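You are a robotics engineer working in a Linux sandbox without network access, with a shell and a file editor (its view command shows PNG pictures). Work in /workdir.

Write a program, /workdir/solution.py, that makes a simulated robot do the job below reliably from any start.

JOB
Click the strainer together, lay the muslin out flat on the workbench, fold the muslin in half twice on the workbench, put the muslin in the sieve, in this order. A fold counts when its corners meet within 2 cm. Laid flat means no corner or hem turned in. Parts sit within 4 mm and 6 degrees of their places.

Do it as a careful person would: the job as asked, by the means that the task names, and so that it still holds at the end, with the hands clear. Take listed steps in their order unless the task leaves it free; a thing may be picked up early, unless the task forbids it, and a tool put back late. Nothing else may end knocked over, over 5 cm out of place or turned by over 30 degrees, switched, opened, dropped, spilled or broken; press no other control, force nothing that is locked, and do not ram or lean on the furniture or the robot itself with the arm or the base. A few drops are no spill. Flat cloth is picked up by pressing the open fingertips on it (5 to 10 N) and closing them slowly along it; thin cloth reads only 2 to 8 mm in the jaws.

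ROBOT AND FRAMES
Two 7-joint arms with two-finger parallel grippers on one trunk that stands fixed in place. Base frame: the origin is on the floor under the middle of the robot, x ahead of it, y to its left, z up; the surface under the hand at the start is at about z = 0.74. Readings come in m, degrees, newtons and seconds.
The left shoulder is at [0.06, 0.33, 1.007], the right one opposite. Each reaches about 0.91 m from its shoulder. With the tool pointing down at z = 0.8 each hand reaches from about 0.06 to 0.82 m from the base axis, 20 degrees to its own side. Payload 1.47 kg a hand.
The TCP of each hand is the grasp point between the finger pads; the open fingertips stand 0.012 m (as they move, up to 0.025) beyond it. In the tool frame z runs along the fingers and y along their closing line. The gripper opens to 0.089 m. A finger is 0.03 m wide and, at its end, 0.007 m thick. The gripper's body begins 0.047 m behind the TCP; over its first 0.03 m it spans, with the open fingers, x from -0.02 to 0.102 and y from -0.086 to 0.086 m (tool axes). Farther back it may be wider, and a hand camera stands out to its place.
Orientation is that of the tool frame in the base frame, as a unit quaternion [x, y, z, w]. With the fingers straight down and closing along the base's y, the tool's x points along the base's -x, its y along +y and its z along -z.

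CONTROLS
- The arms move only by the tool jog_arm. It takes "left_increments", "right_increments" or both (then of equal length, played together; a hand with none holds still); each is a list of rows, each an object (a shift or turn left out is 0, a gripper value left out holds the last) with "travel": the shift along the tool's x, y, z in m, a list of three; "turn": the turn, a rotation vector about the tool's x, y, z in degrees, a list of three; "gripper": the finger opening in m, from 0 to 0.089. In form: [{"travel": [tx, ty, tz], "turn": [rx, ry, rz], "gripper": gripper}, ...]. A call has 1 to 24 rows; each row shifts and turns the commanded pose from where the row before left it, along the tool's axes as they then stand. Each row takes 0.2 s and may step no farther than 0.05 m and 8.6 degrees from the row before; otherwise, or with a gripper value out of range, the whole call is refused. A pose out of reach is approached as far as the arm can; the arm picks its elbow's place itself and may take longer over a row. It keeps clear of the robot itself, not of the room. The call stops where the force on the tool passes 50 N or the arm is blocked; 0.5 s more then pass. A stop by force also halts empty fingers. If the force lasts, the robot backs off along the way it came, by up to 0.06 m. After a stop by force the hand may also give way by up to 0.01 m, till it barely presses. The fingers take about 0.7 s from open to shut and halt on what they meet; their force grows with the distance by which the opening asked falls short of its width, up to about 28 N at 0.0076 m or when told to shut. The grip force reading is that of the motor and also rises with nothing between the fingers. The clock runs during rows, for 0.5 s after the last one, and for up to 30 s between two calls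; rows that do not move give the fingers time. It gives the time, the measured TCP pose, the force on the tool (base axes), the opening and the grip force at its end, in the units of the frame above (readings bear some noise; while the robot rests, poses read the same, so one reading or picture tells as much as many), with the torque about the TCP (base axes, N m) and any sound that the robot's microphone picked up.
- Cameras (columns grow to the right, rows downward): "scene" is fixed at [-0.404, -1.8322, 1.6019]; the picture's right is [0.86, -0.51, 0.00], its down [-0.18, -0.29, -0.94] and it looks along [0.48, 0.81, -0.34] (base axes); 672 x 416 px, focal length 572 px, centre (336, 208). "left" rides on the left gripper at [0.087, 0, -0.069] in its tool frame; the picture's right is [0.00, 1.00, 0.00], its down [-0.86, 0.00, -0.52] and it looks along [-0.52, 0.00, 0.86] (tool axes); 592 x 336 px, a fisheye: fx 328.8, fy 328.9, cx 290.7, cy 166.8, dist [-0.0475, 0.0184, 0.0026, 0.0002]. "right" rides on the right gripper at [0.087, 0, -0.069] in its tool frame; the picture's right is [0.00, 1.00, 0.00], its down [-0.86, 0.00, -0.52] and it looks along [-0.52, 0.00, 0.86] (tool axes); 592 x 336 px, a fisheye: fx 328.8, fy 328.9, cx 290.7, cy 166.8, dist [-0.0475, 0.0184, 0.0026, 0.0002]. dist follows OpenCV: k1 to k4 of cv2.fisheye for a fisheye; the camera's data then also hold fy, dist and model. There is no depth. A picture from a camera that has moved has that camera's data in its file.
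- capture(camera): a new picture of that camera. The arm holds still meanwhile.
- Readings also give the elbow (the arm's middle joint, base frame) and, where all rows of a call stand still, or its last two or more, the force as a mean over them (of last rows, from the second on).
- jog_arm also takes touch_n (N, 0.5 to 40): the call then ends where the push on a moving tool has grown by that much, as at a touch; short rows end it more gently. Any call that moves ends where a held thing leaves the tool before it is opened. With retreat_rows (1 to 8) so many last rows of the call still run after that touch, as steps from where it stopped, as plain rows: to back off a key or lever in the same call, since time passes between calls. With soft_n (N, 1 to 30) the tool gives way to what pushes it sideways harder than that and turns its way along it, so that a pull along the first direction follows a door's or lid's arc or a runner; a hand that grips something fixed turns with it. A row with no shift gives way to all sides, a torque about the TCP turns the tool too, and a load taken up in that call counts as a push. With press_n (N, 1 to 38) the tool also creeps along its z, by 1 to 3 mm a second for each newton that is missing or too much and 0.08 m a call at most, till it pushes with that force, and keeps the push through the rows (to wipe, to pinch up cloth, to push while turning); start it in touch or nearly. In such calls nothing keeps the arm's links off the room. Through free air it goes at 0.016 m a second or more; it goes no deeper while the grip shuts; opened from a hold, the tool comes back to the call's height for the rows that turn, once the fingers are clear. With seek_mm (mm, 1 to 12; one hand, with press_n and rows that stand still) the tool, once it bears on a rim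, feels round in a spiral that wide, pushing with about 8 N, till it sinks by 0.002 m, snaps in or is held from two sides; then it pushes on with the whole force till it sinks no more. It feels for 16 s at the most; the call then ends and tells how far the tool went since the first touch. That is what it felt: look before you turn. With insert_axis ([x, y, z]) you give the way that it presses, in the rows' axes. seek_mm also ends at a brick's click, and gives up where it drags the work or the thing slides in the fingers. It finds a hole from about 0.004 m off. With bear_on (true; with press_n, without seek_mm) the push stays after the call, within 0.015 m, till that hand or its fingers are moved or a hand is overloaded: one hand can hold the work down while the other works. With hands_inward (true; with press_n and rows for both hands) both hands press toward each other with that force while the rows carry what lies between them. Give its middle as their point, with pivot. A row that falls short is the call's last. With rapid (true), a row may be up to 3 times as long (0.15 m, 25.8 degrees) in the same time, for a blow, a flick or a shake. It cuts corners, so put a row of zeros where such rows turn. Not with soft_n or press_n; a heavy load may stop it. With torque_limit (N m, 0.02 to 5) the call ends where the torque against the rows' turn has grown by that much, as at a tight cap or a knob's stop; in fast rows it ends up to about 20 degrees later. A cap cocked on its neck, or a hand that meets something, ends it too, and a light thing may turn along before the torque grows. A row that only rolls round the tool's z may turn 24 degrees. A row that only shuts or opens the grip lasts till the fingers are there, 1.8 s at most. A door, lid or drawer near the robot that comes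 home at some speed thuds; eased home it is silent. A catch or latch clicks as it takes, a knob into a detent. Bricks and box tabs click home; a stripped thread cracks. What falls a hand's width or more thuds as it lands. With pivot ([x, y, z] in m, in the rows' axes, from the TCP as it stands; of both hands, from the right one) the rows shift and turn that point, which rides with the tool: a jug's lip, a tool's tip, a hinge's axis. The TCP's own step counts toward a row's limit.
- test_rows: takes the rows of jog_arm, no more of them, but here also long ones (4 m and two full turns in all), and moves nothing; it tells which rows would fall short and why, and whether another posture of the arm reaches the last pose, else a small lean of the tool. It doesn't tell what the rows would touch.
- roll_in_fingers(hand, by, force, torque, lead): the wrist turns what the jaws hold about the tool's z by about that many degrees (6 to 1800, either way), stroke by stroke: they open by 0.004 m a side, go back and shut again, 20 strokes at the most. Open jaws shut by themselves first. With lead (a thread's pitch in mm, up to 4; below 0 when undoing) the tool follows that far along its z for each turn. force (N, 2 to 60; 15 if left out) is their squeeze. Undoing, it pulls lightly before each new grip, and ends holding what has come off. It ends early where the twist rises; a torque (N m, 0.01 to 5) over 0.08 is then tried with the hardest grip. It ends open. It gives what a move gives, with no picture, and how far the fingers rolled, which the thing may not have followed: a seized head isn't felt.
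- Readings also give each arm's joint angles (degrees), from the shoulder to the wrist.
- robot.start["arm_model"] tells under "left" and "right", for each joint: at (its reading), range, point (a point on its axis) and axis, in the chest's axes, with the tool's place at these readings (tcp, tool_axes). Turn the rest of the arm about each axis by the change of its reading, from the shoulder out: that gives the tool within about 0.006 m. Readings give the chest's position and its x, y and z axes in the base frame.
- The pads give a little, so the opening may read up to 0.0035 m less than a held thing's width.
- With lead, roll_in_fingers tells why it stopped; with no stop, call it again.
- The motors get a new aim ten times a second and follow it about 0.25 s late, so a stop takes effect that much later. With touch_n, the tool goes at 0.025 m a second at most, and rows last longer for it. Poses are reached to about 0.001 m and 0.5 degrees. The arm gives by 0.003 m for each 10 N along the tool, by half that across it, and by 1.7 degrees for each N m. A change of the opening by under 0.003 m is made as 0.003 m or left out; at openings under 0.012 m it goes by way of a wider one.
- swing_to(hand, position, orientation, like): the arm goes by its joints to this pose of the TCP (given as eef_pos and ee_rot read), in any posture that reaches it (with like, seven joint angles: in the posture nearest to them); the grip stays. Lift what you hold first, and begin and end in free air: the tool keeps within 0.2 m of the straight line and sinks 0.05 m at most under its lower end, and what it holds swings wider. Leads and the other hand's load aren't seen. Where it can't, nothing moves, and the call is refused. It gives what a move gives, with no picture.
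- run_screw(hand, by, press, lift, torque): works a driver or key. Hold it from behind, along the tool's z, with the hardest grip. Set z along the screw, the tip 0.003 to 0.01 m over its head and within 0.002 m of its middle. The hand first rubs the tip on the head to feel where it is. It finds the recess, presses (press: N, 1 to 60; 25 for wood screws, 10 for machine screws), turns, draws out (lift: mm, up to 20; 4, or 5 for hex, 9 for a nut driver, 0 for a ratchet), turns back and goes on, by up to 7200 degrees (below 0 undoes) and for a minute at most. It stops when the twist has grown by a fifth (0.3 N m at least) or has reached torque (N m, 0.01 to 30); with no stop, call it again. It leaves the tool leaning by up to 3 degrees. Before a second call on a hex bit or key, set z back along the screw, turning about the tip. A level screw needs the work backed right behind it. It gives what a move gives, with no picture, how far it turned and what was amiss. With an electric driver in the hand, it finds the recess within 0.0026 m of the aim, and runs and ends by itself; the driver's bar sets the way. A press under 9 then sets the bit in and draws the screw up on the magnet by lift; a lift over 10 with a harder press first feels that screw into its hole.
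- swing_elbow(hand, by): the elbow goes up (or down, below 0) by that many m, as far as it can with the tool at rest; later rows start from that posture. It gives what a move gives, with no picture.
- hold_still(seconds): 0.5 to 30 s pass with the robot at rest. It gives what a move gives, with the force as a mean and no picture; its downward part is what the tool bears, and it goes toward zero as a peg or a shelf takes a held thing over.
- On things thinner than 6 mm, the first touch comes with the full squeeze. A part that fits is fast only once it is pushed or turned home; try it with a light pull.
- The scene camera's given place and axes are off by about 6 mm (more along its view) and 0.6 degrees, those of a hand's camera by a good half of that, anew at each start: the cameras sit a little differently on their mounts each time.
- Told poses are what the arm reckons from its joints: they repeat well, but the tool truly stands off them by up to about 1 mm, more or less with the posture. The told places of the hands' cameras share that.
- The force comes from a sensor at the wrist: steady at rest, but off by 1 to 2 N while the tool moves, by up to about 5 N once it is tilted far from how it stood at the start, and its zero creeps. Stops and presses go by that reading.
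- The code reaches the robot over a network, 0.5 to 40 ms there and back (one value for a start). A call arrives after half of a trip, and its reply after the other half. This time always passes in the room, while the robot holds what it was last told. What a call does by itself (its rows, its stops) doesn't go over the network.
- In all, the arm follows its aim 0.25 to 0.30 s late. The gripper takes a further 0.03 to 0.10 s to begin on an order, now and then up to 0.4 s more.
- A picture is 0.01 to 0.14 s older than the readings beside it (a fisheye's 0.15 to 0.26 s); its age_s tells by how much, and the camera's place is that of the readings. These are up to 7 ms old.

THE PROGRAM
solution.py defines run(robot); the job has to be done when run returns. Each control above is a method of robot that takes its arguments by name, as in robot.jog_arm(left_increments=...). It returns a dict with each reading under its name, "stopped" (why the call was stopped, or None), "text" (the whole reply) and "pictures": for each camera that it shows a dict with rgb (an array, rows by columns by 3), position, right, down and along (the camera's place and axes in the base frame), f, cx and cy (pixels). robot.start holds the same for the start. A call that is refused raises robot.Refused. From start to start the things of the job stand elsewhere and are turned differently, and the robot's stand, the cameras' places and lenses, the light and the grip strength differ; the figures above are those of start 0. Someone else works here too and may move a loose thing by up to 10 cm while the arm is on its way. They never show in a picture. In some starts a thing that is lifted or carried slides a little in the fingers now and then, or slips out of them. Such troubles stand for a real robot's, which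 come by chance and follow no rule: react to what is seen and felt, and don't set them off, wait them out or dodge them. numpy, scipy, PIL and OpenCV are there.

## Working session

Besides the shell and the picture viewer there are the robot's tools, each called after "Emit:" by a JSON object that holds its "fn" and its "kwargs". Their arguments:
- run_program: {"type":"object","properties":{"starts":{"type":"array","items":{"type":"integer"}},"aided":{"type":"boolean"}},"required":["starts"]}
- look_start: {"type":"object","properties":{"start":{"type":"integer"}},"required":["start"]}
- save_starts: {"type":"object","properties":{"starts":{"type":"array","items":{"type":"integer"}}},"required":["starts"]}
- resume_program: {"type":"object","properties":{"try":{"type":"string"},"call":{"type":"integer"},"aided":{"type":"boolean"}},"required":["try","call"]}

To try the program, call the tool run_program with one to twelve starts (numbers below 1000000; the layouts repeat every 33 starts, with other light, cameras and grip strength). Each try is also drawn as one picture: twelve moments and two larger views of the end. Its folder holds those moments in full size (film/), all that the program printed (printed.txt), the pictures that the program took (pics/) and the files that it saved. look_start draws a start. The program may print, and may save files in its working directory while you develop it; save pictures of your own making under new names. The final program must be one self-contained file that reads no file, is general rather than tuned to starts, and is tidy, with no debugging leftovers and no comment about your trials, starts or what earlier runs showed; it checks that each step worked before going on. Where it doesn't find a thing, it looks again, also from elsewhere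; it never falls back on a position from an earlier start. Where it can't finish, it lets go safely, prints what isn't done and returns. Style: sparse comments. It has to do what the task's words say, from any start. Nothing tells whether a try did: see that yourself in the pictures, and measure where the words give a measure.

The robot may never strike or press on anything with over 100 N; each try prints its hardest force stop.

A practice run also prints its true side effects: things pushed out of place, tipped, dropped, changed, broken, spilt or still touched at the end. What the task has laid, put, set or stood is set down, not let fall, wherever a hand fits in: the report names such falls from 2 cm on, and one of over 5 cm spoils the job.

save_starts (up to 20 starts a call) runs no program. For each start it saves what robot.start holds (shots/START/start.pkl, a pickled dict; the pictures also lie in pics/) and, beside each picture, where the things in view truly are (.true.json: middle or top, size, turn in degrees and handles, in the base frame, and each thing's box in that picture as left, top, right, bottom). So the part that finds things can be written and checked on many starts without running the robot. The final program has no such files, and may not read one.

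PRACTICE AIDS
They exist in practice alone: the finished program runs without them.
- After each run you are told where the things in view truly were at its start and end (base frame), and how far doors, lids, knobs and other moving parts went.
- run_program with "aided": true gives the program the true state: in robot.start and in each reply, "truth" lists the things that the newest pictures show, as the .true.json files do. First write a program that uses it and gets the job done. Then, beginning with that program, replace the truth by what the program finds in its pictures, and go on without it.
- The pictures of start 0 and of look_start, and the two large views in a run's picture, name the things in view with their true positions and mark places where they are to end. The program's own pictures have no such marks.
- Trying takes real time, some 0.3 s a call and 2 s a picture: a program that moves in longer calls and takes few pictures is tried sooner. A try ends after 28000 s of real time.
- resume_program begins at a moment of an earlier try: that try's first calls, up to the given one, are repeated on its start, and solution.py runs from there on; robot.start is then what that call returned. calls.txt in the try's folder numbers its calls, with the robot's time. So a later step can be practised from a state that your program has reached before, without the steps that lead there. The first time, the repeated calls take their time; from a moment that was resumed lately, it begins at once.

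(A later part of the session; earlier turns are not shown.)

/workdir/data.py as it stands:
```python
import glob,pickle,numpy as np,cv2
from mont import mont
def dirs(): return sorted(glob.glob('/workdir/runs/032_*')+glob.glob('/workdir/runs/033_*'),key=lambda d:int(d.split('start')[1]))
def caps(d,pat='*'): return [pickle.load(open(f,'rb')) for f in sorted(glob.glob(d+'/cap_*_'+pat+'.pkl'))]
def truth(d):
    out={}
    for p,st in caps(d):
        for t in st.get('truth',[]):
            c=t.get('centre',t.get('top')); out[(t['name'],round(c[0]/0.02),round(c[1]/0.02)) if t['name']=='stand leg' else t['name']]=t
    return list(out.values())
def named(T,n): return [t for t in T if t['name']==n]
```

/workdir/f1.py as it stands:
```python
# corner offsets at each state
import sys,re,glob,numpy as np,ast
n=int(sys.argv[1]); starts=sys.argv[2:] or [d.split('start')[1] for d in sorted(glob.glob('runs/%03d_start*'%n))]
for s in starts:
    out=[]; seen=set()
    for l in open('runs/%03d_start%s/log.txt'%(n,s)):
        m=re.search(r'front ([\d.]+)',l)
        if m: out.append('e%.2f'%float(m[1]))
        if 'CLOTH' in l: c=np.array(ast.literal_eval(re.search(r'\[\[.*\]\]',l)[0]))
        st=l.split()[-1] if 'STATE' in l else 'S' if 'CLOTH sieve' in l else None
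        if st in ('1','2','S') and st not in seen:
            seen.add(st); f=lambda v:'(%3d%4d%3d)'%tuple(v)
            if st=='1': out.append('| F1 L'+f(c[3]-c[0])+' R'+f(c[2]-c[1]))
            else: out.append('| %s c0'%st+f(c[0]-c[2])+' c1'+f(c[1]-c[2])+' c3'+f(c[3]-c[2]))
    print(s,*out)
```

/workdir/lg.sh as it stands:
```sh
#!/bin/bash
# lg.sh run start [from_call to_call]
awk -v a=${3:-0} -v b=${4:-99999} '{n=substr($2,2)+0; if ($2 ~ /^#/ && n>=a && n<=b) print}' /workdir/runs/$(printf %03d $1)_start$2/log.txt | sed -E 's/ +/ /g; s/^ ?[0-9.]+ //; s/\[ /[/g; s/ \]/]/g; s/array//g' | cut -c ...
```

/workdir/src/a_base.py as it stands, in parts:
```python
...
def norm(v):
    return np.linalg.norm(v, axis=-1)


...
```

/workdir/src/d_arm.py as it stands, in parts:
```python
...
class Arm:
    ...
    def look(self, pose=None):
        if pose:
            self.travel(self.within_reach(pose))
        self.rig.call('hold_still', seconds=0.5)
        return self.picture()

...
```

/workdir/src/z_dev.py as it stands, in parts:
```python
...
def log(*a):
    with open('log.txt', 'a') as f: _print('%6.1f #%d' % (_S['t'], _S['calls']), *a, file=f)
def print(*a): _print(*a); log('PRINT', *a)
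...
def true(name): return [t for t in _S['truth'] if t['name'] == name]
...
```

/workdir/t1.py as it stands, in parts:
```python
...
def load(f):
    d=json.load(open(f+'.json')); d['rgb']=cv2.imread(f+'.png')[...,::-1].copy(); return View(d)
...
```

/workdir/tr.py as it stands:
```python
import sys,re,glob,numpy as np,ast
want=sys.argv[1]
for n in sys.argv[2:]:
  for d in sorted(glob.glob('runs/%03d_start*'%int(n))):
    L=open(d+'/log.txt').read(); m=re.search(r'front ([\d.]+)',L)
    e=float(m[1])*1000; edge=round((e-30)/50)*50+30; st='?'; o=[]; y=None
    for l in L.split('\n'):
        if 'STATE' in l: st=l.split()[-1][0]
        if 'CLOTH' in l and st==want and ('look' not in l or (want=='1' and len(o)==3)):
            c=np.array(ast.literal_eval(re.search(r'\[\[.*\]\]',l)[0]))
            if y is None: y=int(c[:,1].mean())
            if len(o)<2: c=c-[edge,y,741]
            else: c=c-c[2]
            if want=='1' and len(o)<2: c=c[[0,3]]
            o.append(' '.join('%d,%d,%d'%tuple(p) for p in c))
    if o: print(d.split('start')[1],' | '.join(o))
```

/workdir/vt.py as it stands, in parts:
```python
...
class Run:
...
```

View /workdir/tmp/a.png

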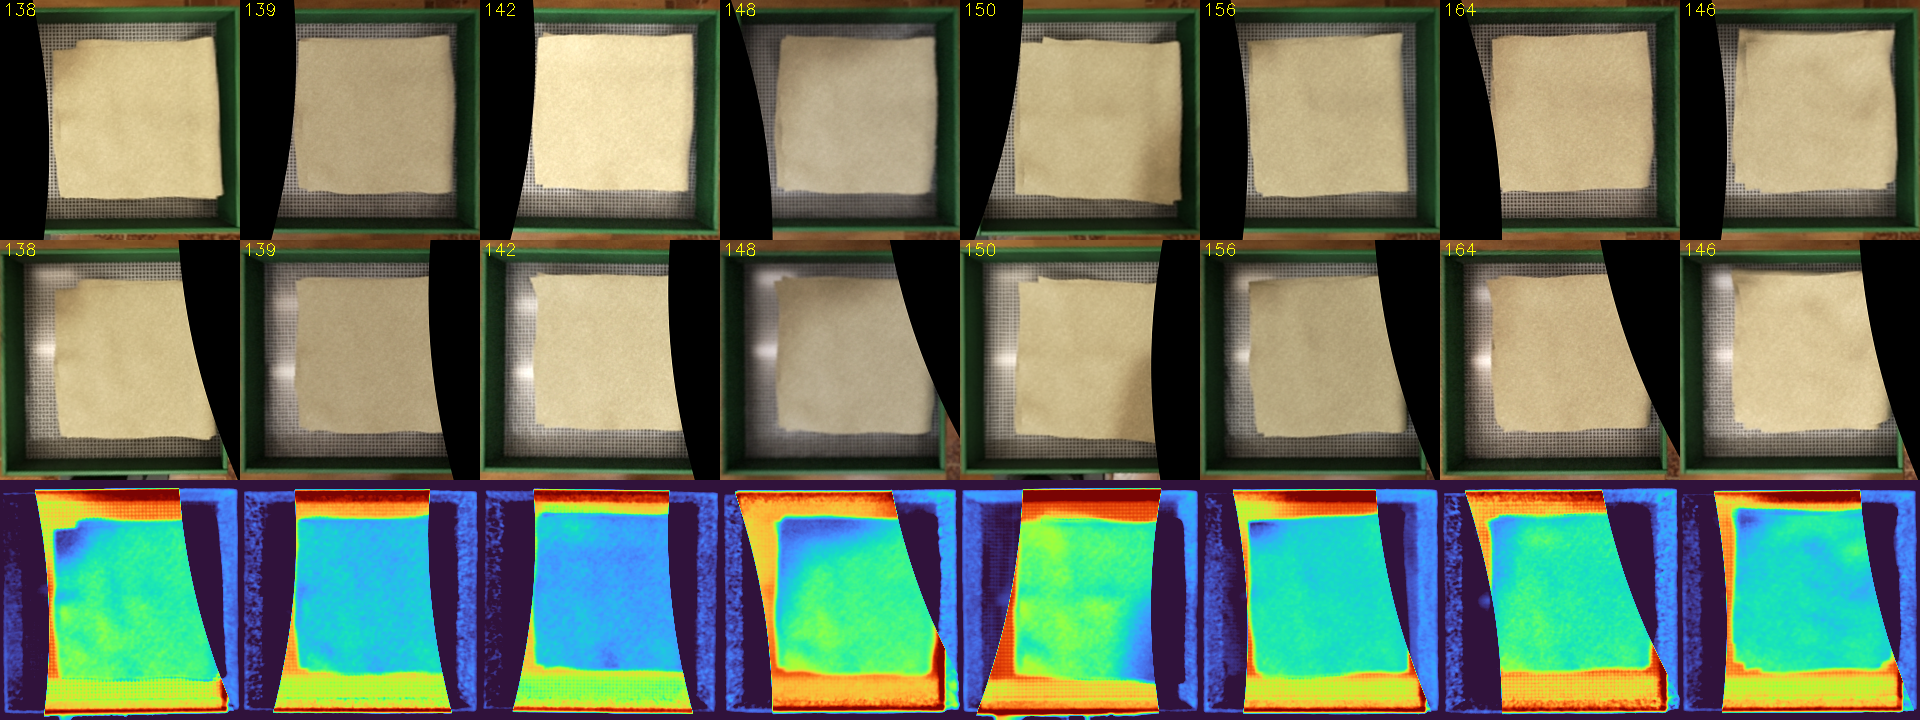

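Emit:
{"fn": "run_program", "kwargs": {"starts": [137,146,161,154,150,138,152,132,133,134,135,136], "aided": true}}

```text
start 137: the program ran to its end; ended at 777 s after 471 calls; force stops 0; side effects: none; picture: runs/064_start137/film.png
truly, at the start (base frame, m): catch basin middle [0.466, -0.306, 0.758], turned -91.0 degrees; mesh tray middle [0.662, 0.263, 0.773], turned 0.0 degrees; drain plug middle [0.455, 0.305, 0.766], turned -113.0 degrees; stand leg middle [0.41, 0.242, 0.79], turned -180.0 degrees; stand leg middle [0.513, 0.135, 0.751], turned -163.0 degrees; stand leg middle [0.392, 0.119, 0.751], turned -4.0 degrees; stand leg middle [0.457, 0.444, 0.781], turned 143.0 degrees; muslin middle [0.711, -0.338, 0.759], its own corners [[0.803, -0.275, 0.741], [0.767, -0.387, 0.741], [0.718, -0.489, 0.753], [0.58, -0.271, 0.742]], 34% lying open; workbench top [0.73, 0.25, 0.74], turned -90.0 degrees; sieve top [0.662, 0.263, 0.767], turned 0.0 degrees; strainer board middle [0.579, 0.303, 0.751], turned -90.0 degrees
truly, at the end (base frame, m): catch basin middle [0.477, -0.374, 0.758], turned -90.0 degrees; mesh tray middle [0.478, -0.374, 0.84], turned 0.0 degrees; stand leg middle [0.559, -0.292, 0.787], turned -69.0 degrees; stand leg middle [0.395, -0.293, 0.787], turned 14.0 degrees; muslin middle [0.479, -0.377, 0.838], its own corners [[0.397, -0.305, 0.838], [0.412, -0.301, 0.835], [0.402, -0.297, 0.836], [0.4, -0.295, 0.837]], 27% lying open; workbench top [0.73, 0.25, 0.74], turned -90.0 degrees; sieve top [0.478, -0.374, 0.835], turned -90.0 degrees; strainer board middle [0.579, 0.303, 0.751], turned -90.0 degrees

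start 146: the program ran to its end; ended at 767 s after 463 calls; force stops 0; side effects: none; picture: runs/064_start146/film.png
truly, at the start (base frame, m): catch basin middle [0.421, -0.212, 0.758], turned -91.0 degrees; mesh tray middle [0.606, 0.398, 0.769], turned 1.0 degrees; drain plug middle [0.408, 0.288, 0.766], turned -171.0 degrees; stand leg middle [0.409, 0.518, 0.751], turned 151.0 degrees; stand leg middle [0.36, 0.469, 0.751], turned -161.0 degrees; stand leg middle [0.375, 0.339, 0.79], turned 92.0 degrees; stand leg middle [0.313, 0.318, 0.781], turned 28.0 degrees; muslin middle [0.661, -0.237, 0.76], its own corners [[0.753, -0.175, 0.741], [0.717, -0.287, 0.741], [0.666, -0.388, 0.755], [0.532, -0.17, 0.748]], 34% lying open; workbench top [0.68, 0.35, 0.74], turned -90.0 degrees; sieve top [0.606, 0.398, 0.764], turned 1.0 degrees; strainer board middle [0.535, 0.306, 0.751], turned -89.0 degrees
truly, at the end (base frame, m): catch basin middle [0.477, -0.274, 0.758], turned -90.0 degrees; mesh tray middle [0.478, -0.274, 0.84], turned -90.0 degrees; stand leg middle [0.559, -0.191, 0.787], turned 59.0 degrees; stand leg middle [0.395, -0.192, 0.787], turned 60.0 degrees; stand leg middle [0.559, -0.355, 0.787], turned 46.0 degrees; stand leg middle [0.395, -0.356, 0.787], turned -17.0 degrees; muslin middle [0.489, -0.277, 0.838], its own corners [[0.398, -0.218, 0.837], [0.431, -0.198, 0.836], [0.402, -0.201, 0.835], [0.401, -0.203, 0.836]], 27% lying open; workbench top [0.68, 0.35, 0.74], turned -90.0 degrees; sieve top [0.478, -0.274, 0.835], turned -90.0 degrees; strainer board middle [0.535, 0.306, 0.751], turned -89.0 degrees

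start 161: the program ran to its end; ended at 856 s after 496 calls; force stops 0; side effects: none; picture: runs/064_start161/film.png
truly, at the start (base frame, m): catch basin middle [0.38, -0.236, 0.758], turned -92.0 degrees; mesh tray middle [0.536, 0.462, 0.769], turned 104.0 degrees; drain plug middle [0.281, 0.359, 0.756], turned -101.0 degrees; stand leg middle [0.597, 0.32, 0.79], turned 98.0 degrees; stand leg middle [0.27, 0.268, 0.751], turned 99.0 degrees; stand leg middle [0.357, 0.304, 0.79], turned 36.0 degrees; stand leg middle [0.352, 0.366, 0.79], turned 85.0 degrees; muslin middle [0.612, -0.287, 0.759], its own corners [[0.703, -0.224, 0.741], [0.667, -0.337, 0.741], [0.617, -0.439, 0.751], [0.492, -0.204, 0.756]], 34% lying open; workbench top [0.63, 0.3, 0.74], turned -90.0 degrees; sieve top [0.536, 0.461, 0.764], turned 104.0 degrees; strainer board middle [0.48, 0.379, 0.751], turned -78.0 degrees; strainer leaflet middle [0.83, 0.132, 0.873], turned -92.0 degrees
truly, at the end (base frame, m): catch basin middle [0.479, -0.323, 0.758], turned -90.0 degrees; mesh tray middle [0.48, -0.324, 0.84], turned 0.0 degrees; drain plug middle [0.479, -0.323, 0.763], turned 114.0 degrees; stand leg middle [0.397, -0.242, 0.787], turned 52.0 degrees; stand leg middle [0.561, -0.241, 0.787], turned 169.0 degrees; stand leg middle [0.397, -0.406, 0.787], turned -23.0 degrees; stand leg middle [0.561, -0.405, 0.787], turned 40.0 degrees; muslin middle [0.484, -0.326, 0.837], its own corners [[0.402, -0.257, 0.838], [0.414, -0.249, 0.835], [0.407, -0.244, 0.836], [0.407, -0.247, 0.838]], 25% lying open; workbench top [0.63, 0.3, 0.74], turned -90.0 degrees; sieve top [0.48, -0.324, 0.835], turned -90.0 degrees; strainer board middle [0.48, 0.379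, 0.751], turned -78.0 degrees

start 154: the program ran to its end; ended at 813 s after 479 calls; force stops 0; side effects: none; picture: runs/064_start154/film.png
truly, at the start (base frame, m): catch basin middle [0.416, -0.291, 0.758], turned -90.0 degrees; mesh tray middle [0.627, 0.402, 0.773], turned -171.0 degrees; drain plug middle [0.321, 0.44, 0.757], turned -49.0 degrees; stand leg middle [0.589, 0.253, 0.79], turned 53.0 degrees; stand leg middle [0.506, 0.225, 0.79], turned -144.0 degrees; stand leg middle [0.418, 0.211, 0.79], turned 104.0 degrees; stand leg middle [0.309, 0.288, 0.751], turned 99.0 degrees; muslin middle [0.661, -0.338, 0.759], its own corners [[0.753, -0.275, 0.741], [0.717, -0.387, 0.741], [0.668, -0.489, 0.752], [0.53, -0.271, 0.742]], 35% lying open; workbench top [0.68, 0.25, 0.74], turned -90.0 degrees; sieve top [0.627, 0.402, 0.767], turned -171.0 degrees; strainer board middle [0.529, 0.343, 0.751], turned -82.0 degrees
truly, at the end (base frame, m): catch basin middle [0.48, -0.374, 0.758], turned -90.0 degrees; mesh tray middle [0.481, -0.374, 0.84], turned -180.0 degrees; stand leg middle [0.397, -0.292, 0.787], turned 23.0 degrees; stand leg middle [0.562, -0.455, 0.787], turned -174.0 degrees; stand leg middle [0.398, -0.456, 0.787], turned 75.0 degrees; stand leg middle [0.561, -0.291, 0.787], turned 63.0 degrees; muslin middle [0.484, -0.38, 0.837], its own corners [[0.399, -0.312, 0.837], [0.415, -0.3, 0.835], [0.404, -0.297, 0.836], [0.405, -0.308, 0.837]], 26% lying open; sieve top [0.481, -0.374, 0.835], turned -90.0 degrees; strainer board middle [0.529, 0.343, 0.751], turned -82.0 degrees

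start 150: the program ran to its end; ended at 908 s after 562 calls; force stops 0; side effects: none; picture: runs/064_start150/film.png
truly, at the start (base frame, m): catch basin middle [0.517, -0.324, 0.758], turned -87.0 degrees; mesh tray middle [0.683, 0.333, 0.773], turned -84.0 degrees; drain plug middle [0.46, 0.353, 0.766], turned -125.0 degrees; stand leg middle [0.4, 0.287, 0.751], turned 95.0 degrees; stand leg middle [0.533, 0.351, 0.79], turned -51.0 degrees; stand leg middle [0.518, 0.294, 0.79], turned 28.0 degrees; stand leg middle [0.588, 0.066, 0.781], turned -146.0 degrees; muslin middle [0.761, -0.338, 0.759], its own corners [[0.853, -0.275, 0.741], [0.817, -0.387, 0.741], [0.768, -0.489, 0.752], [0.63, -0.271, 0.742]], 35% lying open; workbench top [0.78, 0.25, 0.74], turned -90.0 degrees; sieve top [0.683, 0.333, 0.767], turned -84.0 degrees; strainer board middle [0.623, 0.327, 0.751], turned -84.0 degrees
truly, at the end (base frame, m): catch basin middle [0.503, -0.375, 0.758], turned -90.0 degrees; mesh tray middle [0.503, -0.375, 0.84], turned -90.0 degrees; stand leg middle [0.585, -0.292, 0.787], turned -135.0 degrees; stand leg middle [0.421, -0.293, 0.787], turned -81.0 degrees; muslin middle [0.508, -0.376, 0.838], its own corners [[0.419, -0.312, 0.836], [0.439, -0.299, 0.835], [0.432, -0.297, 0.836], [0.427, -0.3, 0.838]], 27% lying open; workbench top [0.78, 0.25, 0.74], turned -90.0 degrees; sieve top [0.503, -0.375, 0.835], turned -90.0 degrees; strainer board middle [0.623, 0.327, 0.751], turned -84.0 degrees
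trying again: the fingers did not come down on the muslin
trying again: the right hand fell short

start 138: the program ran to its end; ended at 799 s after 462 calls; force stops 0; side effects: none; picture: runs/064_start138/film.png
truly, at the start (base frame, m): catch basin middle [0.468, -0.259, 0.758], turned -90.0 degrees; mesh tray middle [0.627, 0.537, 0.773], turned 139.0 degrees; drain plug middle [0.397, 0.38, 0.766], turned 41.0 degrees; stand leg middle [0.567, 0.266, 0.781], turned -58.0 degrees; stand leg middle [0.496, 0.25, 0.751], turned 0.0 degrees; stand leg middle [0.42, 0.587, 0.751], turned -176.0 degrees; stand leg middle [0.4, 0.485, 0.79], turned 153.0 degrees; muslin middle [0.711, -0.238, 0.759], its own corners [[0.803, -0.175, 0.741], [0.767, -0.287, 0.741], [0.716, -0.389, 0.754], [0.579, -0.175, 0.747]], 35% lying open; workbench top [0.73, 0.35, 0.74], turned -90.0 degrees; sieve top [0.627, 0.537, 0.767], turned 139.0 degrees; strainer board middle [0.578, 0.421, 0.751], turned -89.0 degrees
truly, at the end (base frame, m): catch basin middle [0.478, -0.275, 0.758], turned -90.0 degrees; mesh tray middle [0.479, -0.274, 0.84], turned 90.0 degrees; stand leg middle [0.396, -0.357, 0.787], turned -103.0 degrees; stand leg middle [0.396, -0.193, 0.787], turned 34.0 degrees; stand leg middle [0.56, -0.193, 0.787], turned 59.0 degrees; stand leg middle [0.56, -0.357, 0.787], turned 93.0 degrees; muslin middle [0.475, -0.277, 0.837], its own corners [[0.398, -0.203, 0.838], [0.406, -0.201, 0.835], [0.401, -0.196, 0.836], [0.4, -0.196, 0.837]], 27% lying open; sieve top [0.479, -0.274, 0.835], turned -90.0 degrees; strainer board middle [0.578, 0.421, 0.751], turned -89.0 degrees

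start 152: the program ran to its end; ended at 1007 s after 621 calls; force stops 0; side effects: none; picture: runs/064_start152/film.png
truly, at the start (base frame, m): catch basin middle [0.528, -0.315, 0.758], turned -92.0 degrees; mesh tray middle [0.685, 0.409, 0.769], turned -74.0 degrees; drain plug middle [0.537, 0.164, 0.753], turned -61.0 degrees; stand leg middle [0.523, 0.433, 0.79], turned -82.0 degrees; stand leg middle [0.616, 0.232, 0.79], turned -37.0 degrees; stand leg middle [0.405, 0.278, 0.751], turned -91.0 degrees; stand leg middle [0.414, 0.329, 0.781], turned 92.0 degrees; muslin middle [0.761, -0.337, 0.76], its own corners [[0.853, -0.275, 0.741], [0.817, -0.387, 0.741], [0.765, -0.486, 0.759], [0.64, -0.275, 0.759]], 33% lying open; workbench top [0.78, 0.25, 0.74], turned -90.0 degrees; sieve top [0.685, 0.409, 0.764], turned -74.0 degrees
truly, at the end (base frame, m): catch basin middle [0.502, -0.374, 0.758], turned -90.0 degrees; mesh tray middle [0.502, -0.375, 0.84], turned -90.0 degrees; stand leg middle [0.419, -0.293, 0.787], turned -127.0 degrees; stand leg middle [0.421, -0.457, 0.787], turned -81.0 degrees; stand leg middle [0.583, -0.292, 0.787], turned -168.0 degrees; stand leg middle [0.585, -0.456, 0.787], turned 48.0 degrees; muslin middle [0.616, -0.152, 0.743], its own corners [[0.691, -0.075, 0.746], [0.693, -0.078, 0.741], [0.697, -0.072, 0.741], [0.695, -0.075, 0.745]], 26% lying open; sieve top [0.502, -0.375, 0.835], turned -90.0 degrees; strainer board middle [0.628, 0.322, 0.751], turned -88.0 degrees
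trying again: the fingers did not come down on the muslin
trying again: the fingers did not come down on the muslin
trying again: the fingers did not come down on the muslin
trying again: the fingers did not come down on the muslin
not done: lay the muslin flat, fold it twice and put it in the sieve (the fingers did not come down on the muslin)

start 132: the program ran to its end; ended at 781 s after 458 calls; force stops 0; side effects: none; picture: runs/064_start132/film.png
truly, at the start (base frame, m): catch basin middle [0.508, -0.246, 0.758], turned -90.0 degrees; mesh tray middle [0.729, 0.434, 0.773], turned -93.0 degrees; drain plug middle [0.534, 0.292, 0.766], turned 14.0 degrees; stand leg middle [0.418, 0.408, 0.781], turned -50.0 degrees; stand leg middle [0.52, 0.482, 0.79], turned -145.0 degrees; stand leg middle [0.561, 0.403, 0.79], turned 36.0 degrees; stand leg middle [0.752, 0.26, 0.781], turned -88.0 degrees; muslin middle [0.76, -0.287, 0.759], its own corners [[0.853, -0.225, 0.741], [0.817, -0.337, 0.741], [0.767, -0.439, 0.754], [0.63, -0.221, 0.742]], 35% lying open; workbench top [0.78, 0.3, 0.74], turned -90.0 degrees; sieve top [0.729, 0.434, 0.767], turned -93.0 degrees; strainer board middle [0.639, 0.39, 0.751], turned -86.0 degrees
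truly, at the end (base frame, m): catch basin middle [0.503, -0.324, 0.758], turned -89.0 degrees; mesh tray middle [0.503, -0.324, 0.84], turned -180.0 degrees; drain plug middle [0.503, -0.324, 0.763], turned -16.0 degrees; stand leg middle [0.42, -0.243, 0.787], turned -95.0 degrees; stand leg middle [0.584, -0.241, 0.787], turned 170.0 degrees; stand leg middle [0.586, -0.405, 0.787], turned -9.0 degrees; stand leg middle [0.422, -0.407, 0.787], turned -132.0 degrees; muslin middle [0.505, -0.327, 0.838], its own corners [[0.421, -0.257, 0.835], [0.443, -0.244, 0.835], [0.428, -0.245, 0.835], [0.424, -0.249, 0.835]], 26% lying open; workbench top [0.78, 0.3, 0.74], turned -90.0 degrees; sieve top [0.503, -0.324, 0.835], turned -90.0 degrees; strainer board middle [0.639, 0.39, 0.751], turned -86.0 degrees

start 133: the program ran to its end; ended at 771 s after 459 calls; force stops 0; side effects: none; picture: runs/064_start133/film.png
truly, at the start (base frame, m): catch basin middle [0.469, -0.304, 0.758], turned -96.0 degrees; mesh tray middle [0.634, 0.439, 0.773], turned -116.0 degrees; drain plug middle [0.452, 0.494, 0.757], turned -83.0 degrees; stand leg middle [0.47, 0.183, 0.751], turned 1.0 degrees; stand leg middle [0.445, 0.366, 0.79], turned 139.0 degrees; stand leg middle [0.527, 0.235, 0.79], turned 96.0 degrees; stand leg middle [0.361, 0.265, 0.781], turned 112.0 degrees; muslin middle [0.71, -0.287, 0.76], its own corners [[0.803, -0.225, 0.741], [0.767, -0.337, 0.741], [0.716, -0.437, 0.758], [0.59, -0.216, 0.763]], 34% lying open; workbench top [0.73, 0.3, 0.74], turned -90.0 degrees; sieve top [0.634, 0.439, 0.767], turned -116.0 degrees; strainer board middle [0.555, 0.355, 0.751], turned -90.0 degrees
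truly, at the end (base frame, m): catch basin middle [0.478, -0.325, 0.758], turned -90.0 degrees; mesh tray middle [0.479, -0.324, 0.84], turned -180.0 degrees; stand leg middle [0.559, -0.242, 0.787], turned 103.0 degrees; stand leg middle [0.395, -0.243, 0.787], turned 94.0 degrees; stand leg middle [0.396, -0.407, 0.787], turned 52.0 degrees; muslin middle [0.481, -0.325, 0.838], its own corners [[0.395, -0.259, 0.838], [0.41, -0.251, 0.835], [0.401, -0.25, 0.836], [0.399, -0.25, 0.836]], 26% lying open; workbench top [0.73, 0.3, 0.74], turned -90.0 degrees; sieve top [0.479, -0.324, 0.835], turned -90.0 degrees; strainer board middle [0.555, 0.355, 0.751], turned -90.0 degrees

start 134: the program ran to its end; ended at 784 s after 465 calls; force stops 0; side effects: none; picture: runs/064_start134/film.png
truly, at the start (base frame, m): catch basin middle [0.521, -0.144, 0.758], turned -83.0 degrees; mesh tray middle [0.713, 0.388, 0.769], turned 89.0 degrees; drain plug middle [0.631, 0.539, 0.766], turned -17.0 degrees; stand leg middle [0.542, 0.548, 0.79], turned -2.0 degrees; stand leg middle [0.571, 0.461, 0.79], turned 177.0 degrees; stand leg middle [0.398, 0.591, 0.751], turned -90.0 degrees; stand leg middle [0.411, 0.385, 0.781], turned 101.0 degrees; muslin middle [0.761, -0.187, 0.76], its own corners [[0.853, -0.125, 0.741], [0.817, -0.237, 0.741], [0.764, -0.337, 0.76], [0.629, -0.119, 0.741]], 34% lying open; workbench top [0.78, 0.4, 0.74], turned -90.0 degrees; sieve top [0.713, 0.389, 0.764], turned 89.0 degrees
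truly, at the end (base frame, m): catch basin middle [0.505, -0.224, 0.758], turned -90.0 degrees; mesh tray middle [0.506, -0.223, 0.84], turned 90.0 degrees; stand leg middle [0.423, -0.142, 0.787], turned -62.0 degrees; stand leg middle [0.587, -0.306, 0.787], turned 132.0 degrees; stand leg middle [0.587, -0.142, 0.787], turned 123.0 degrees; stand leg middle [0.423, -0.306, 0.787], turned 40.0 degrees; muslin middle [0.511, -0.23, 0.839], its own corners [[0.428, -0.152, 0.838], [0.445, -0.161, 0.835], [0.431, -0.158, 0.835], [0.427, -0.148, 0.835]], 26% lying open; workbench top [0.78, 0.4, 0.74], turned -90.0 degrees; sieve top [0.506, -0.223, 0.835], turned -90.0 degrees; strainer board middle [0.629, 0.447, 0.751], turned -88.0 degrees

start 135: the program ran to its end; ended at 582 s after 332 calls; force stops 1, the hardest at 50 N; side effects: none; picture: runs/064_start135/film.png
truly, at the start (base frame, m): catch basin middle [0.479, -0.273, 0.758], turned -87.0 degrees; mesh tray middle [0.652, 0.402, 0.773], turned 78.0 degrees; drain plug middle [0.355, 0.357, 0.757], turned -61.0 degrees; stand leg middle [0.457, 0.464, 0.79], turned 0.0 degrees; stand leg middle [0.359, 0.22, 0.781], turned 165.0 degrees; stand leg middle [0.51, 0.236, 0.79], turned 153.0 degrees; stand leg middle [0.357, 0.439, 0.751], turned -93.0 degrees; muslin middle [0.71, -0.287, 0.761], its own corners [[0.803, -0.225, 0.741], [0.767, -0.337, 0.741], [0.716, -0.437, 0.758], [0.587, -0.214, 0.766]], 34% lying open; workbench top [0.73, 0.3, 0.74], turned -90.0 degrees; sieve top [0.652, 0.402, 0.767], turned 78.0 degrees; strainer board middle [0.576, 0.352, 0.751], turned -94.0 degrees
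truly, at the end (base frame, m): catch basin middle [0.488, -0.208, 0.758], turned -85.0 degrees; mesh tray middle [0.527, -0.232, 0.823], turned 31.0 degrees; stand leg middle [0.399, -0.134, 0.787], turned -39.0 degrees; stand leg middle [0.413, -0.297, 0.787], turned 129.0 degrees; muslin middle [0.731, -0.062, 0.752], its own corners [[0.724, 0.1, 0.741], [0.597, -0.014, 0.741], [0.747, -0.273, 0.747], [0.705, -0.128, 0.741]], 36% lying open; workbench top [0.73, 0.3, 0.74], turned -90.0 degrees; sieve top [0.529, -0.231, 0.818], turned -62.0 degrees; strainer board middle [0.576, 0.352, 0.751], turned -94.0 degrees
trying again: stopped in row 4 (right hand): the force on the tool passed its limit at 50 N (the readings are from after the stop); the commanded pose is now the measured one
trying again: the left hand fell short
EXC AssertionError()

start 136: the program ran to its end; ended at 909 s after 547 calls; force stops 0; side effects: none; picture: runs/064_start136/film.png
truly, at the start (base frame, m): catch basin middle [0.531, -0.37, 0.758], turned -89.0 degrees; mesh tray middle [0.63, 0.178, 0.769], turned 90.0 degrees; drain plug middle [0.639, 0.405, 0.766], turned -168.0 degrees; stand leg middle [0.408, 0.336, 0.781], turned 8.0 degrees; stand leg middle [0.683, 0.32, 0.79], turned -39.0 degrees; stand leg middle [0.464, 0.242, 0.79], turned -170.0 degrees; stand leg middle [0.464, 0.476, 0.751], turned -178.0 degrees; muslin middle [0.761, -0.337, 0.761], its own corners [[0.853, -0.275, 0.741], [0.817, -0.387, 0.741], [0.765, -0.486, 0.76], [0.639, -0.264, 0.755]], 34% lying open; sieve top [0.63, 0.178, 0.764], turned 90.0 degrees; strainer board middle [0.605, 0.305, 0.751], turned -90.0 degrees
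truly, at the end (base frame, m): catch basin middle [0.503, -0.374, 0.758], turned -90.0 degrees; mesh tray middle [0.504, -0.374, 0.84], turned 90.0 degrees; stand leg middle [0.585, -0.456, 0.787], turned -37.0 degrees; stand leg middle [0.42, -0.292, 0.787], turned -84.0 degrees; stand leg middle [0.421, -0.456, 0.787], turned 145.0 degrees; stand leg middle [0.584, -0.292, 0.787], turned 125.0 degrees; muslin middle [0.507, -0.379, 0.837], its own corners [[0.426, -0.309, 0.838], [0.438, -0.302, 0.835], [0.428, -0.301, 0.836], [0.43, -0.3, 0.837]], 27% lying open; workbench top [0.78, 0.25, 0.74], turned -90.0 degrees; sieve top [0.504, -0.374, 0.835], turned -90.0 degrees; strainer board middle [0.605, 0.305, 0.751], turned -90.0 degrees
trying again: stopped in row 24 (left hand): the held thing left the tool; the commanded pose is now the measured one
trying again: the right hand fell short
```

```bash
cd /workdir; python3 f1.py 064; python3 tr.py 1 064 | cut -c1-90;  W=200 ./lg.sh 64 135 240 300 | grep -v ' \. [lr] ' | grep -v CHECK | head -20
```

```text
132 e0.38 | F1 L(  2   1  1) R( 16   0  0) | 2 c0( -7   2  1) c1(  1 -17  0) c3(  0   0  1) | S c0( -7 -12  0) c1( 15   1  0) c3( -4  -4  0)
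133 e0.33 | F1 L(  1   2  1) R( 10  -2  0) | 2 c0( -7   1  3) c1( -2 -10  0) c3(  2  -2  2) | S c0( -6  -9  2) c1(  9  -1 -1) c3( -2   0  0)
134 e0.38 | F1 L(  5  -2  1) R( 12  -3  0) | 2 c0( 12  -3  3) c1( -2 -12  0) c3( 12   1  0) | S c0( -3   6  3) c1( 14  -3  0) c3( -4  10  0)
135 e0.33
136 e0.38 | F1 L(  2  -1  1) R( 14  -2  0) | 2 c0( -6  -3  4) c1( -1 -14  0) c3(  2  -5  2) | S c0( -2  -8  2) c1( 10  -1 -1) c3(  2   1  1)
137 e0.33 | F1 L(  2   0  1) R( 12  -2  0) | 2 c0( -5  -3  3) c1( -2 -12  0) c3(  3  -5  2) | S c0( -5  -8  2) c1( 10  -4 -1) c3( -2   2  1)
138 e0.33 | F1 L(  4  -1  0) R(  8  -3  1) | 2 c0( -2  -5  2) c1( -3  -9  0) c3(  4  -4  1) | S c0( -3  -7  2) c1(  5  -5 -1) c3( -1   0  1)
146 e0.28 | F1 L(  5   5  1) R( 29   4  0) | 2 c0(-13  -4  2) c1(  5 -32  0) c3(  1  -3  1) | S c0( -4 -17  2) c1( 29   3  1) c3( -1  -2  1)
150 e0.38 | F1 L(  2  -2  0) R( 12  -6  0) | 2 c0( -9  -1  3) c1( -5 -13  0) c3( -3  -2  2) | S c0(-13 -15  0) c1(  7  -2 -1) c3( -5  -3  2)
152 e0.38 | F1 L(  3  -3  0) R(  4  -7  2) | 2 c0( -6  -3  5) c1( -4  -6  0) c3( -2  -3  4)
154 e0.28 | F1 L( -3  -2  1) R(  7  -4  1) | 2 c0(-13   0  2) c1( -2 -10 -1) c3( -8  -6  1) | S c0( -5 -15  1) c1( 11  -3 -1) c3(  1 -11  1)
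161 e0.23 | F1 L(  1   0  1) R(  7  -7  1) | 2 c0(-10  -2  2) c1( -6  -8 -1) c3( -2  -4  1) | S c0( -5 -13  2) c1(  7  -5 -1) c3(  0  -3  2)
132 -6,1,-1 -6,2,1 | -10,-1,5 -8,-1,11 | -16,0,19 1,-17,0 0,0,0 -10,-5,22 | -7,2,1 1,-17,0
133 -8,0,-1 -10,1,0 | -13,-1,8 -13,-2,14 | -15,-1,19 -2,-11,0 0,0,0 -5,-6,20 | -7,1,3 -2,-
134 -9,-2,-1 -8,2,1 | -13,-5,9 -14,-2,15 | -34,-7,31 -2,-12,0 0,0,0 0,-8,27 | 12,-3,3 -2,-
136 -11,1,-2 -10,1,-1 | -12,-1,10 -12,-2,17 | -29,-9,28 0,-14,0 0,0,0 -4,-10,21 | -6,-3,4 
137 -11,-1,-2 -11,0,-1 | -13,-3,9 -14,-4,15 | -24,-7,27 -3,-12,0 0,0,0 -4,-10,20 | -5,-3,3
138 -12,-3,-2 -10,1,-1 | -13,-5,12 -11,-2,18 | -26,-8,30 -3,-9,0 0,0,0 -4,-8,21 | -2,-5,2 
146 1,4,0 -4,9,1 | -4,3,4 -7,6,15 | -19,-5,17 5,-31,0 0,0,0 -6,-5,20 | -13,-4,2 5,-32,0 0,
150 -13,1,-3 -11,2,-2 | -13,-2,13 -11,-1,18 | -36,-7,33 -5,-12,0 0,0,0 -10,-7,22 | -9,-1,3
152 -17,-4,-7 -15,-1,-3 | -15,-4,19 -14,-2,19 | -33,-7,34 -4,-5,0 0,0,0 -9,-8,23 | -6,-3,5
154 -6,1,0 -4,-4,1 | -10,0,11 -8,-5,11 | -17,-2,16 -1,-10,-1 0,0,0 -14,-9,17 | -13,0,2 -2,
161 -11,-2,-2 -12,-2,-1 | -15,-6,11 -14,-5,16 | -35,-7,31 -6,-8,0 0,0,0 -9,-8,21 | -10,-2,
#240 before drag [-0.7607 0.6059 0.] 0.8333333333333334
#259 CLOTH look [0.669 -0.264] [0.279 0.2] yaw 13.4 area 0.382 [4. 53. 20. 41.] [[804, -223, 741], [800, -323, 741], [559, -396, 741], [545, -250, 763]] top 0.793 open 0.4 sides [100 252 148 261]
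#259 STATE None
#259 corners [([560, -392], 66, 0.1), ([804, -334], 121, 0.11), ([802, -220], -165, 0.4)]
#272 CLOTH look [0.545 0.005] [0.291 0.228] yaw -70.7 area 0.498 [43. 39. 6. 5.] [[465, 138, 767], [600, 97, 741], [703, -91, 741], [494, -164, 762]] top 0.783 open 0.5 sides [143 214 222 303]
#272 STATE None
#272 corners [([698, -90], 158, 0.04), ([596, 142], -115, 0.07), ([484, -162], 58, 0.11), ([462, 130], -77, 0.34)]
#284 CLOTH look [0.492 -0.051] [0.343 0.324] yaw 29.1 area 0.577 [35. 164. 19. 37.] [[448, 116, 769], [592, 99, 741], [710, -97, 741], [461, -182, 765]] top 0.783 open 0.55 sides [148 229 264 298]
#284 STATE None
#284 corners [([390, -218], -10, 0.25), ([484, -240], 146, 0.14), ([704, -98], 155, 0.02), ([580, 140], -108, 0.07), ([444, 108], -55, 0.3)]
#284 hem [0.444 0.108 0.74] [0.39 -0.218 0.74] -9.405311500956913 0.763829155385978
#296 CLOTH look [0.452 -0.047] [0.346 0.305] yaw 49.5 area 0.550 [38. 192. 2. 35.] [[377, 103, 765], [496, 120, 743], [682, -14, 741], [461, -182, 764]] top 0.783 open 0.52 sides [122 229 279 297]
#296 STATE None
#296 corners [([486, -242], 145, 0.22), ([390, -220], -6, 0.25), ([678, -14], -175, 0.02), ([476, 158], -97, 0.1), ([374, 96], -36, 0.16)]
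#296 hem [0.486 -0.242 0.74] [0.678 -0.014 0.74] 139.89909245378777 0.5433227554096156
#298 !! ['stopped in row 4 (right hand): the force on the tool passed its limit at 50 N (the readings are from after the stop); the commanded pose is now the me']
#298 PRINT trying again: stopped in row 4 (right hand): the force on the tool passed its limit at 50 N (the readings are from after the stop); the commanded pose is now the measured one
```

```bash
cd /workdir; ./lg.sh 64 135 0 259 | grep -E 'front|patch|before drag|CHECK tray' | cut -c1-120;  python3 t19.py 64 135 r15 r239 259 272 284 296
```

```text
#38 CHECK tray [0.651 0.401 0.775] err [-0.7 -0.5 2.1] tilt 0/0 yaw -0.2 m 0.96
#38 front 0.3317118643774579 side -0.447716796951773 board [0.5755 0.3518 0.74] -3.8886644968337296
#38 patch [0.7012 -0.3106] 0.032279999999999996 0.0
#38 patch [0.9346 0.1135] 0.07121999999999999 0.1444538051109239
#42 before drag [0.0217 -0.0323 0.] 0.725
#199 CHECK tray [0.651 0.402 0.772] err [-0.7 -0.4 -0.6] tilt 0/0 yaw -0.2 m 0.89
#210 CHECK tray [0.473 0.028 0.865] err [1. 1. 0.8] tilt 0/1 yaw -0.0 m 0.00 in hand
#214 CHECK tray [0.473 0.026 0.862] err [1.1 -0.8 -2.2] tilt 2/1 yaw -1.2 m 0.69 seen in hand
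#226 CHECK tray [0.472 0.029 0.84] err [0.1 0.1 -0.4] tilt 1/0 yaw -0.3 m 0.87
#237 CHECK tray [0.474 0.029 0.84] err [-0.6 1.5 0.] tilt 0/0 yaw -0.7 m 1.00
#240 before drag [-0.7607 0.6059 0.] 0.8333333333333334
#253 CHECK tray [0.434 -0.36 0.84] err [0.2 1.1 0.] tilt 0/0 yaw -0.6 m 0.95Traceback (most recent call last):
  File "/workdir/t19.py", line 10, in <module>
    p,st=pickle.load(open(r.files[int(a[1:])],'rb')); im=np.array(p['rgb'])[...,::-1].astype(np.uint8)
                          ~~~~~~~^^^^^^^^^^^^
KeyError: 15
```

```bash
cd /workdir; python3 - <<'E'
from vt import *
r=Run(64,135); last=None
for i in r.ids:
    p,st=pickle.load(open(r.files[i],'rb'))
    for t in st.get('truth',[]):
        if t['name']=='muslin':
            c=(np.array(t['own_corners'])*1000).round().astype(int)
            if last is None or abs(c-last).max()>6: print(i,r.files[i][-9:-4],round(st['time']),c.tolist(),t['top_z']); last=c
E
python3 t19.py 64 135 17 259 272 284 296 s298 2>&1 | tail -1;  ls runs/064_start135/cap_* | sed 's/.*cap_//; s/.pkl//' | awk -F_ '$1<25' | tr '\n' ' '
```

```text
5 right 10 [[803, -225, 741], [767, -337, 741], [716, -437, 758], [587, -214, 766]] 0.802
51 right 86 [[802, -223, 741], [775, -335, 741], [523, -346, 741], [583, -51, 742]] 0.799
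250 right 423 [[804, -223, 741], [800, -323, 741], [559, -396, 741], [545, -250, 763]] 0.793
271 _left 466 [[465, 138, 767], [600, 97, 741], [703, -91, 741], [494, -164, 762]] 0.783
283 _left 491 [[448, 116, 769], [592, 99, 741], [710, -97, 741], [461, -182, 765]] 0.783
295 _left 514 [[377, 103, 765], [496, 120, 743], [682, -14, 741], [461, -182, 764]] 0.783
306 _left 529 [[381, 104, 767], [505, 118, 741], [673, -50, 741], [428, -192, 764]] 0.783
318 scene 561 [[548, 100, 802], [601, 146, 1031], [570, -143, 1101], [583, -117, 813]] 1.101
324 _left 569 [[724, 100, 741], [597, -14, 741], [747, -273, 747], [705, -128, 741]] 0.786
KeyError: 298
005_right 008_right 011_right 014_right 017_right 020_left 023_left 
```

```bash
cd /workdir; ./lg.sh 64 135 38 52 | grep ' \. r' | cut -c1-100; python3 t19.py 64 135 17 r42 51 r240 259 272 284 296
```

```text
#40 . r [0.4827 -0.3793 0.8736] [-45 -1 38 134 2 46 -10] F [0.5, 0.0, 0.0] g 0.0888 0.1 
#43 . r [0.4836 -0.38 0.8097] [-44 9 36 137 -10 36 -2] F [0.5, 0.3, -0.3] g 0.0356 0.1 
#44 . r [0.4831 -0.3811 0.7843] [-42 13 34 138 -14 32 2] F [0.3, -0.1, -0.1] g 0.0356 0.0 {'touch_n'
#45 . r [0.4831 -0.381 0.7844] [-42 13 34 138 -14 32 1] F [-0.1, -0.2, -0.1] g 0.004 21.3 
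#46 . r [0.4666 -0.0744 0.7842] [-7 24 39 125 -25 38 50] F [-0.5, -0.3, 0.7] g 0.004 20.8 
#47 . r [0.4666 -0.0744 0.7842] [-7 24 39 125 -25 38 50] F [0.4, 0.1, -0.2] g 0.036 0.0 
#48 . r [0.466 -0.0751 0.8632] [-12 14 46 123 -13 48 42] F [0.2, -0.4, -0.1] g 0.036 0.0 
#49 . r [0.4677 -0.2428 0.9927] [-28 0 10 129 60 87 -133] F [1.4, 0.3, -0.4] g 0.0888 0.0 
```

View /workdir/tmp/a.png

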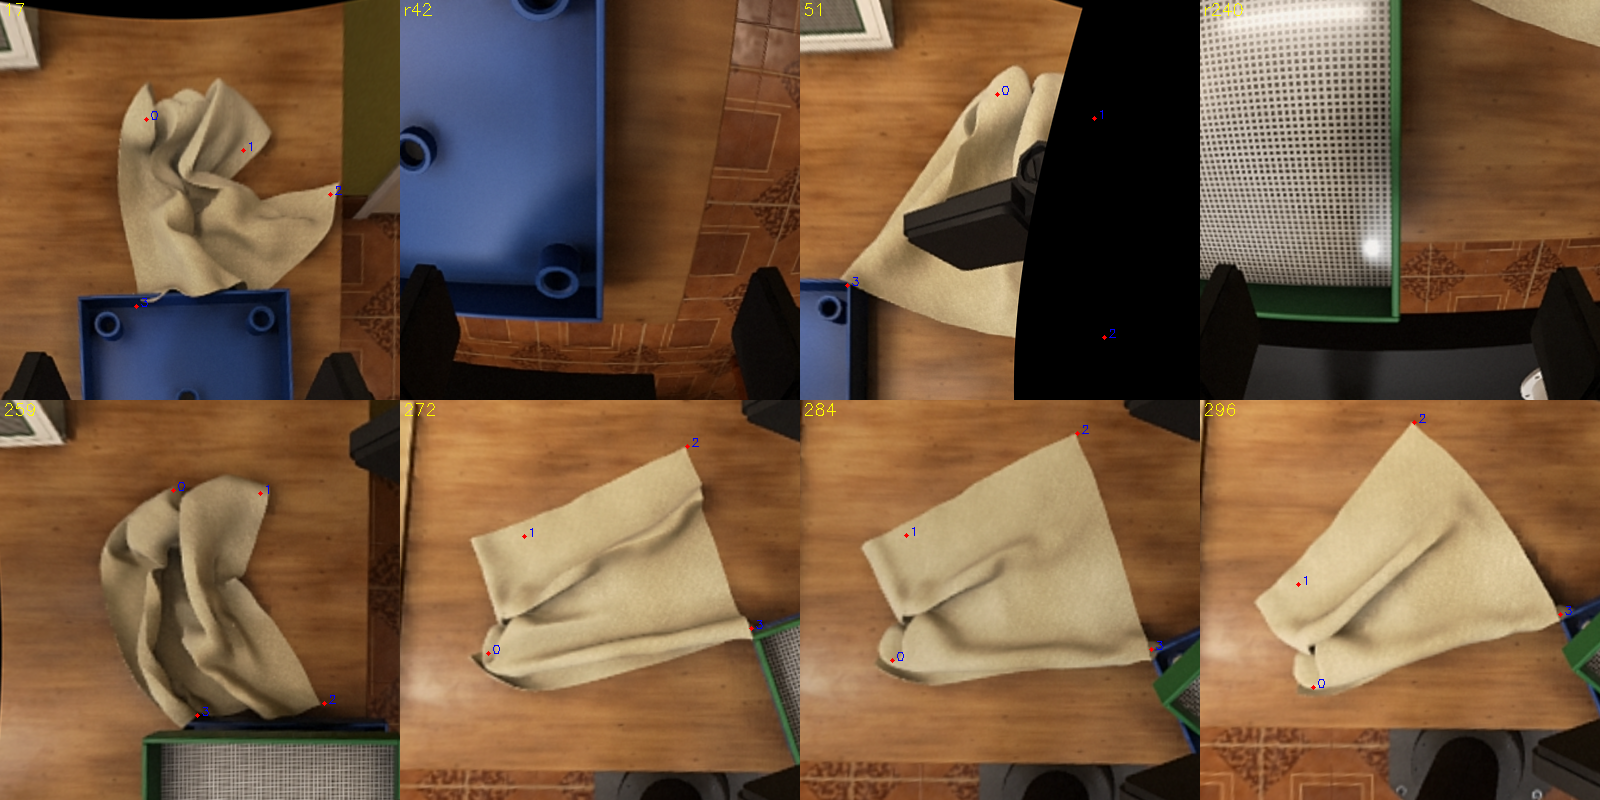

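```bash
cd /workdir; python3 - <<'E'
import glob,re,ast,numpy as np,collections,json
D=collections.defaultdict(list)
for d in sorted(glob.glob('runs/*_start*')):
    try: L=open(d+'/log.txt').read()
    except: continue
    m=re.search(r'front ([\d.]+) side ([-\d.]+)',L); k=re.search(r'CLOTH look.*?(\[\[.*\]\])',L)
    if not(m and k): continue
    e=round((float(m[1])*1000-30)/50)*50+40; s=round((float(m[2])*1000)/50)*50+10
    c=np.array(ast.literal_eval(k[1]))-[e,s,741]; D[int(d.split('start')[1])%33].append((d[5:8],c[3][:2].tolist()))
for l in range(33):
    T={}
    for f in glob.glob('shots/%d/pics/*.true.json'%l):
        j=json.load(open(f)); T.update({t['name']:t for t in (j if isinstance(j,list) else j['things'])})
    b=T.get('catch basin'); w=T.get('workbench')
    print(l,'basin far %d yaw %d'%((b['centre'][0]+0.11-((w.get('centre') or w.get('top'))[0]-0.39))*1000,(b['yaw']+45)%90-45) if b and w else '',D[l][-3:])
E
```

```text
0 basin far 227 yaw 0 [('064', [240, 219])]
1 basin far 239 yaw -6 [('064', [236, 227])]
2 basin far 240 yaw 7 [('052', [238, 220]), ('058', [242, 234]), ('064', [241, 232])]
3 basin far 249 yaw 3 [('064', [205, 190])]
4  [('064', [244, 250])]
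5 basin far 236 yaw -1 [('058', [240, 219]), ('063', [240, 219]), ('064', [240, 219])]
6 basin far 238 yaw 0 [('058', [237, 215]), ('063', [237, 216]), ('064', [237, 216])]
7 basin far 243 yaw -6 [('053', [239, 219]), ('058', [239, 219]), ('063', [239, 219])]
8 basin far 238 yaw -1 []
9 basin far 239 yaw -1 [('052', [238, 217]), ('053', [238, 217]), ('058', [238, 218])]
10 basin far 243 yaw -4 [('058', [238, 223]), ('063', [238, 222])]
11 basin far 231 yaw 1 []
12 basin far 239 yaw 6 [('052', [240, 219]), ('053', [241, 222])]
13 basin far 246 yaw 4 []
14 basin far 241 yaw -1 [('053', [240, 220]), ('063', [240, 221]), ('064', [240, 222])]
15 basin far 237 yaw 3 [('052', [240, 223]), ('053', [242, 226])]
16 basin far 227 yaw -1 [('053', [240, 218]), ('058', [240, 218]), ('063', [240, 218])]
17 basin far 236 yaw 2 []
18 basin far 237 yaw 3 [('058', [240, 220]), ('063', [240, 219]), ('064', [240, 218])]
19 basin far 250 yaw 1 []
20 basin far 248 yaw -2 [('053', [238, 216]), ('058', [238, 216]), ('064', [238, 216])]
21 basin far 235 yaw -1 []
22 basin far 236 yaw 0 [('058', [240, 219]), ('063', [240, 219]), ('064', [240, 219])]
23 basin far 249 yaw 3 []
24 basin far 240 yaw 3 [('063', [242, 221])]
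25 basin far 234 yaw 3 []
26 basin far 248 yaw 4 [('052', [238, 217])]
27 basin far 245 yaw 0 []
28 basin far 244 yaw -3 []
29 basin far 250 yaw -2 [('063', [242, 244]), ('064', [243, 246])]
30 basin far 229 yaw 0 []
31 basin far 238 yaw -5 []
32 basin far 236 yaw 0 [('053', [240, 218]), ('058', [240, 218]), ('063', [240, 218])]
```

```bash
cd /workdir; python3 - <<'E'
import glob,re,pickle,os,numpy as np,collections
D=collections.defaultdict(list)
for d in sorted(glob.glob('runs/*_start*')):
    try: L=open(d+'/log.txt').read()
    except: continue
    if 'front' not in L: continue
    F=sorted(glob.glob(d+'/cap_*right.pkl'))[:12]; C=[]
    for f in F:
        try: st=pickle.load(open(f,'rb'))[1]
        except Exception: continue
        C+=[np.array(t['own_corners'])*1000 for t in st.get('truth',[]) if t['name']=='muslin']
    if len(C)>5: D[int(d.split('start')[1])%33].append('%s:%d(z%d)'%(d[5:8],np.linalg.norm((C[-1]-C[0])[:,:2],axis=1).max(),C[0][3,2]-741))
for l in range(33): print(l,*D[l][-5:],end=' | ')
E
```

```text
0 064:0(z1) | 1 034:0(z22) 035:0(z22) 064:14(z22) | 2 038:15(z0) 052:335(z0) 053:22(z0) 058:15(z0) 064:12(z0) | 3 064:213(z25) | 4 035:0(z14) 036:23(z14) 064:24(z14) | 5 035:0(z1) 036:0(z1) 058:0(z1) 063:0(z1) 064:0(z1) | 6 058:2(z6) 063:2(z6) 064:2(z6) | 7 035:0(z18) 052:11(z18) 053:11(z18) 058:11(z18) 063:11(z18) | 8 | 9 038:3(z5) 052:391(z5) 053:3(z5) 058:3(z5) | 10 058:12(z16) 063:12(z16) | 11 | 12 035:0(z1) 036:4(z1) 052:342(z1) 053:3(z1) | 13 | 14 052:336(z7) 053:2(z7) 058:2(z7) 063:2(z7) 064:2(z7) | 15 052:424(z1) 053:3(z1) | 16 052:328(z1) 053:0(z1) 058:0(z1) 063:0(z1) | 17 036:1(z1) | 18 052:43(z1) 053:1(z1) 058:1(z1) 063:0(z1) 064:1(z1) | 19 | 20 038:12(z18) 053:12(z18) 058:12(z18) 063:12(z18) 064:12(z18) | 21 | 22 058:0(z1) 063:0(z1) 064:0(z1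) | 23 | 24 063:1(z2) | 25 | 26 038:24(z13) 052:338(z13) | 27 | 28 | 29 035:0(z15) 036:12(z15) 038:12(z15) 063:12(z15) 064:13(z15) | 30 | 31 | 32 052:332(z1) 053:1(z1) 058:476(z1) 063:1(z1) | 
```

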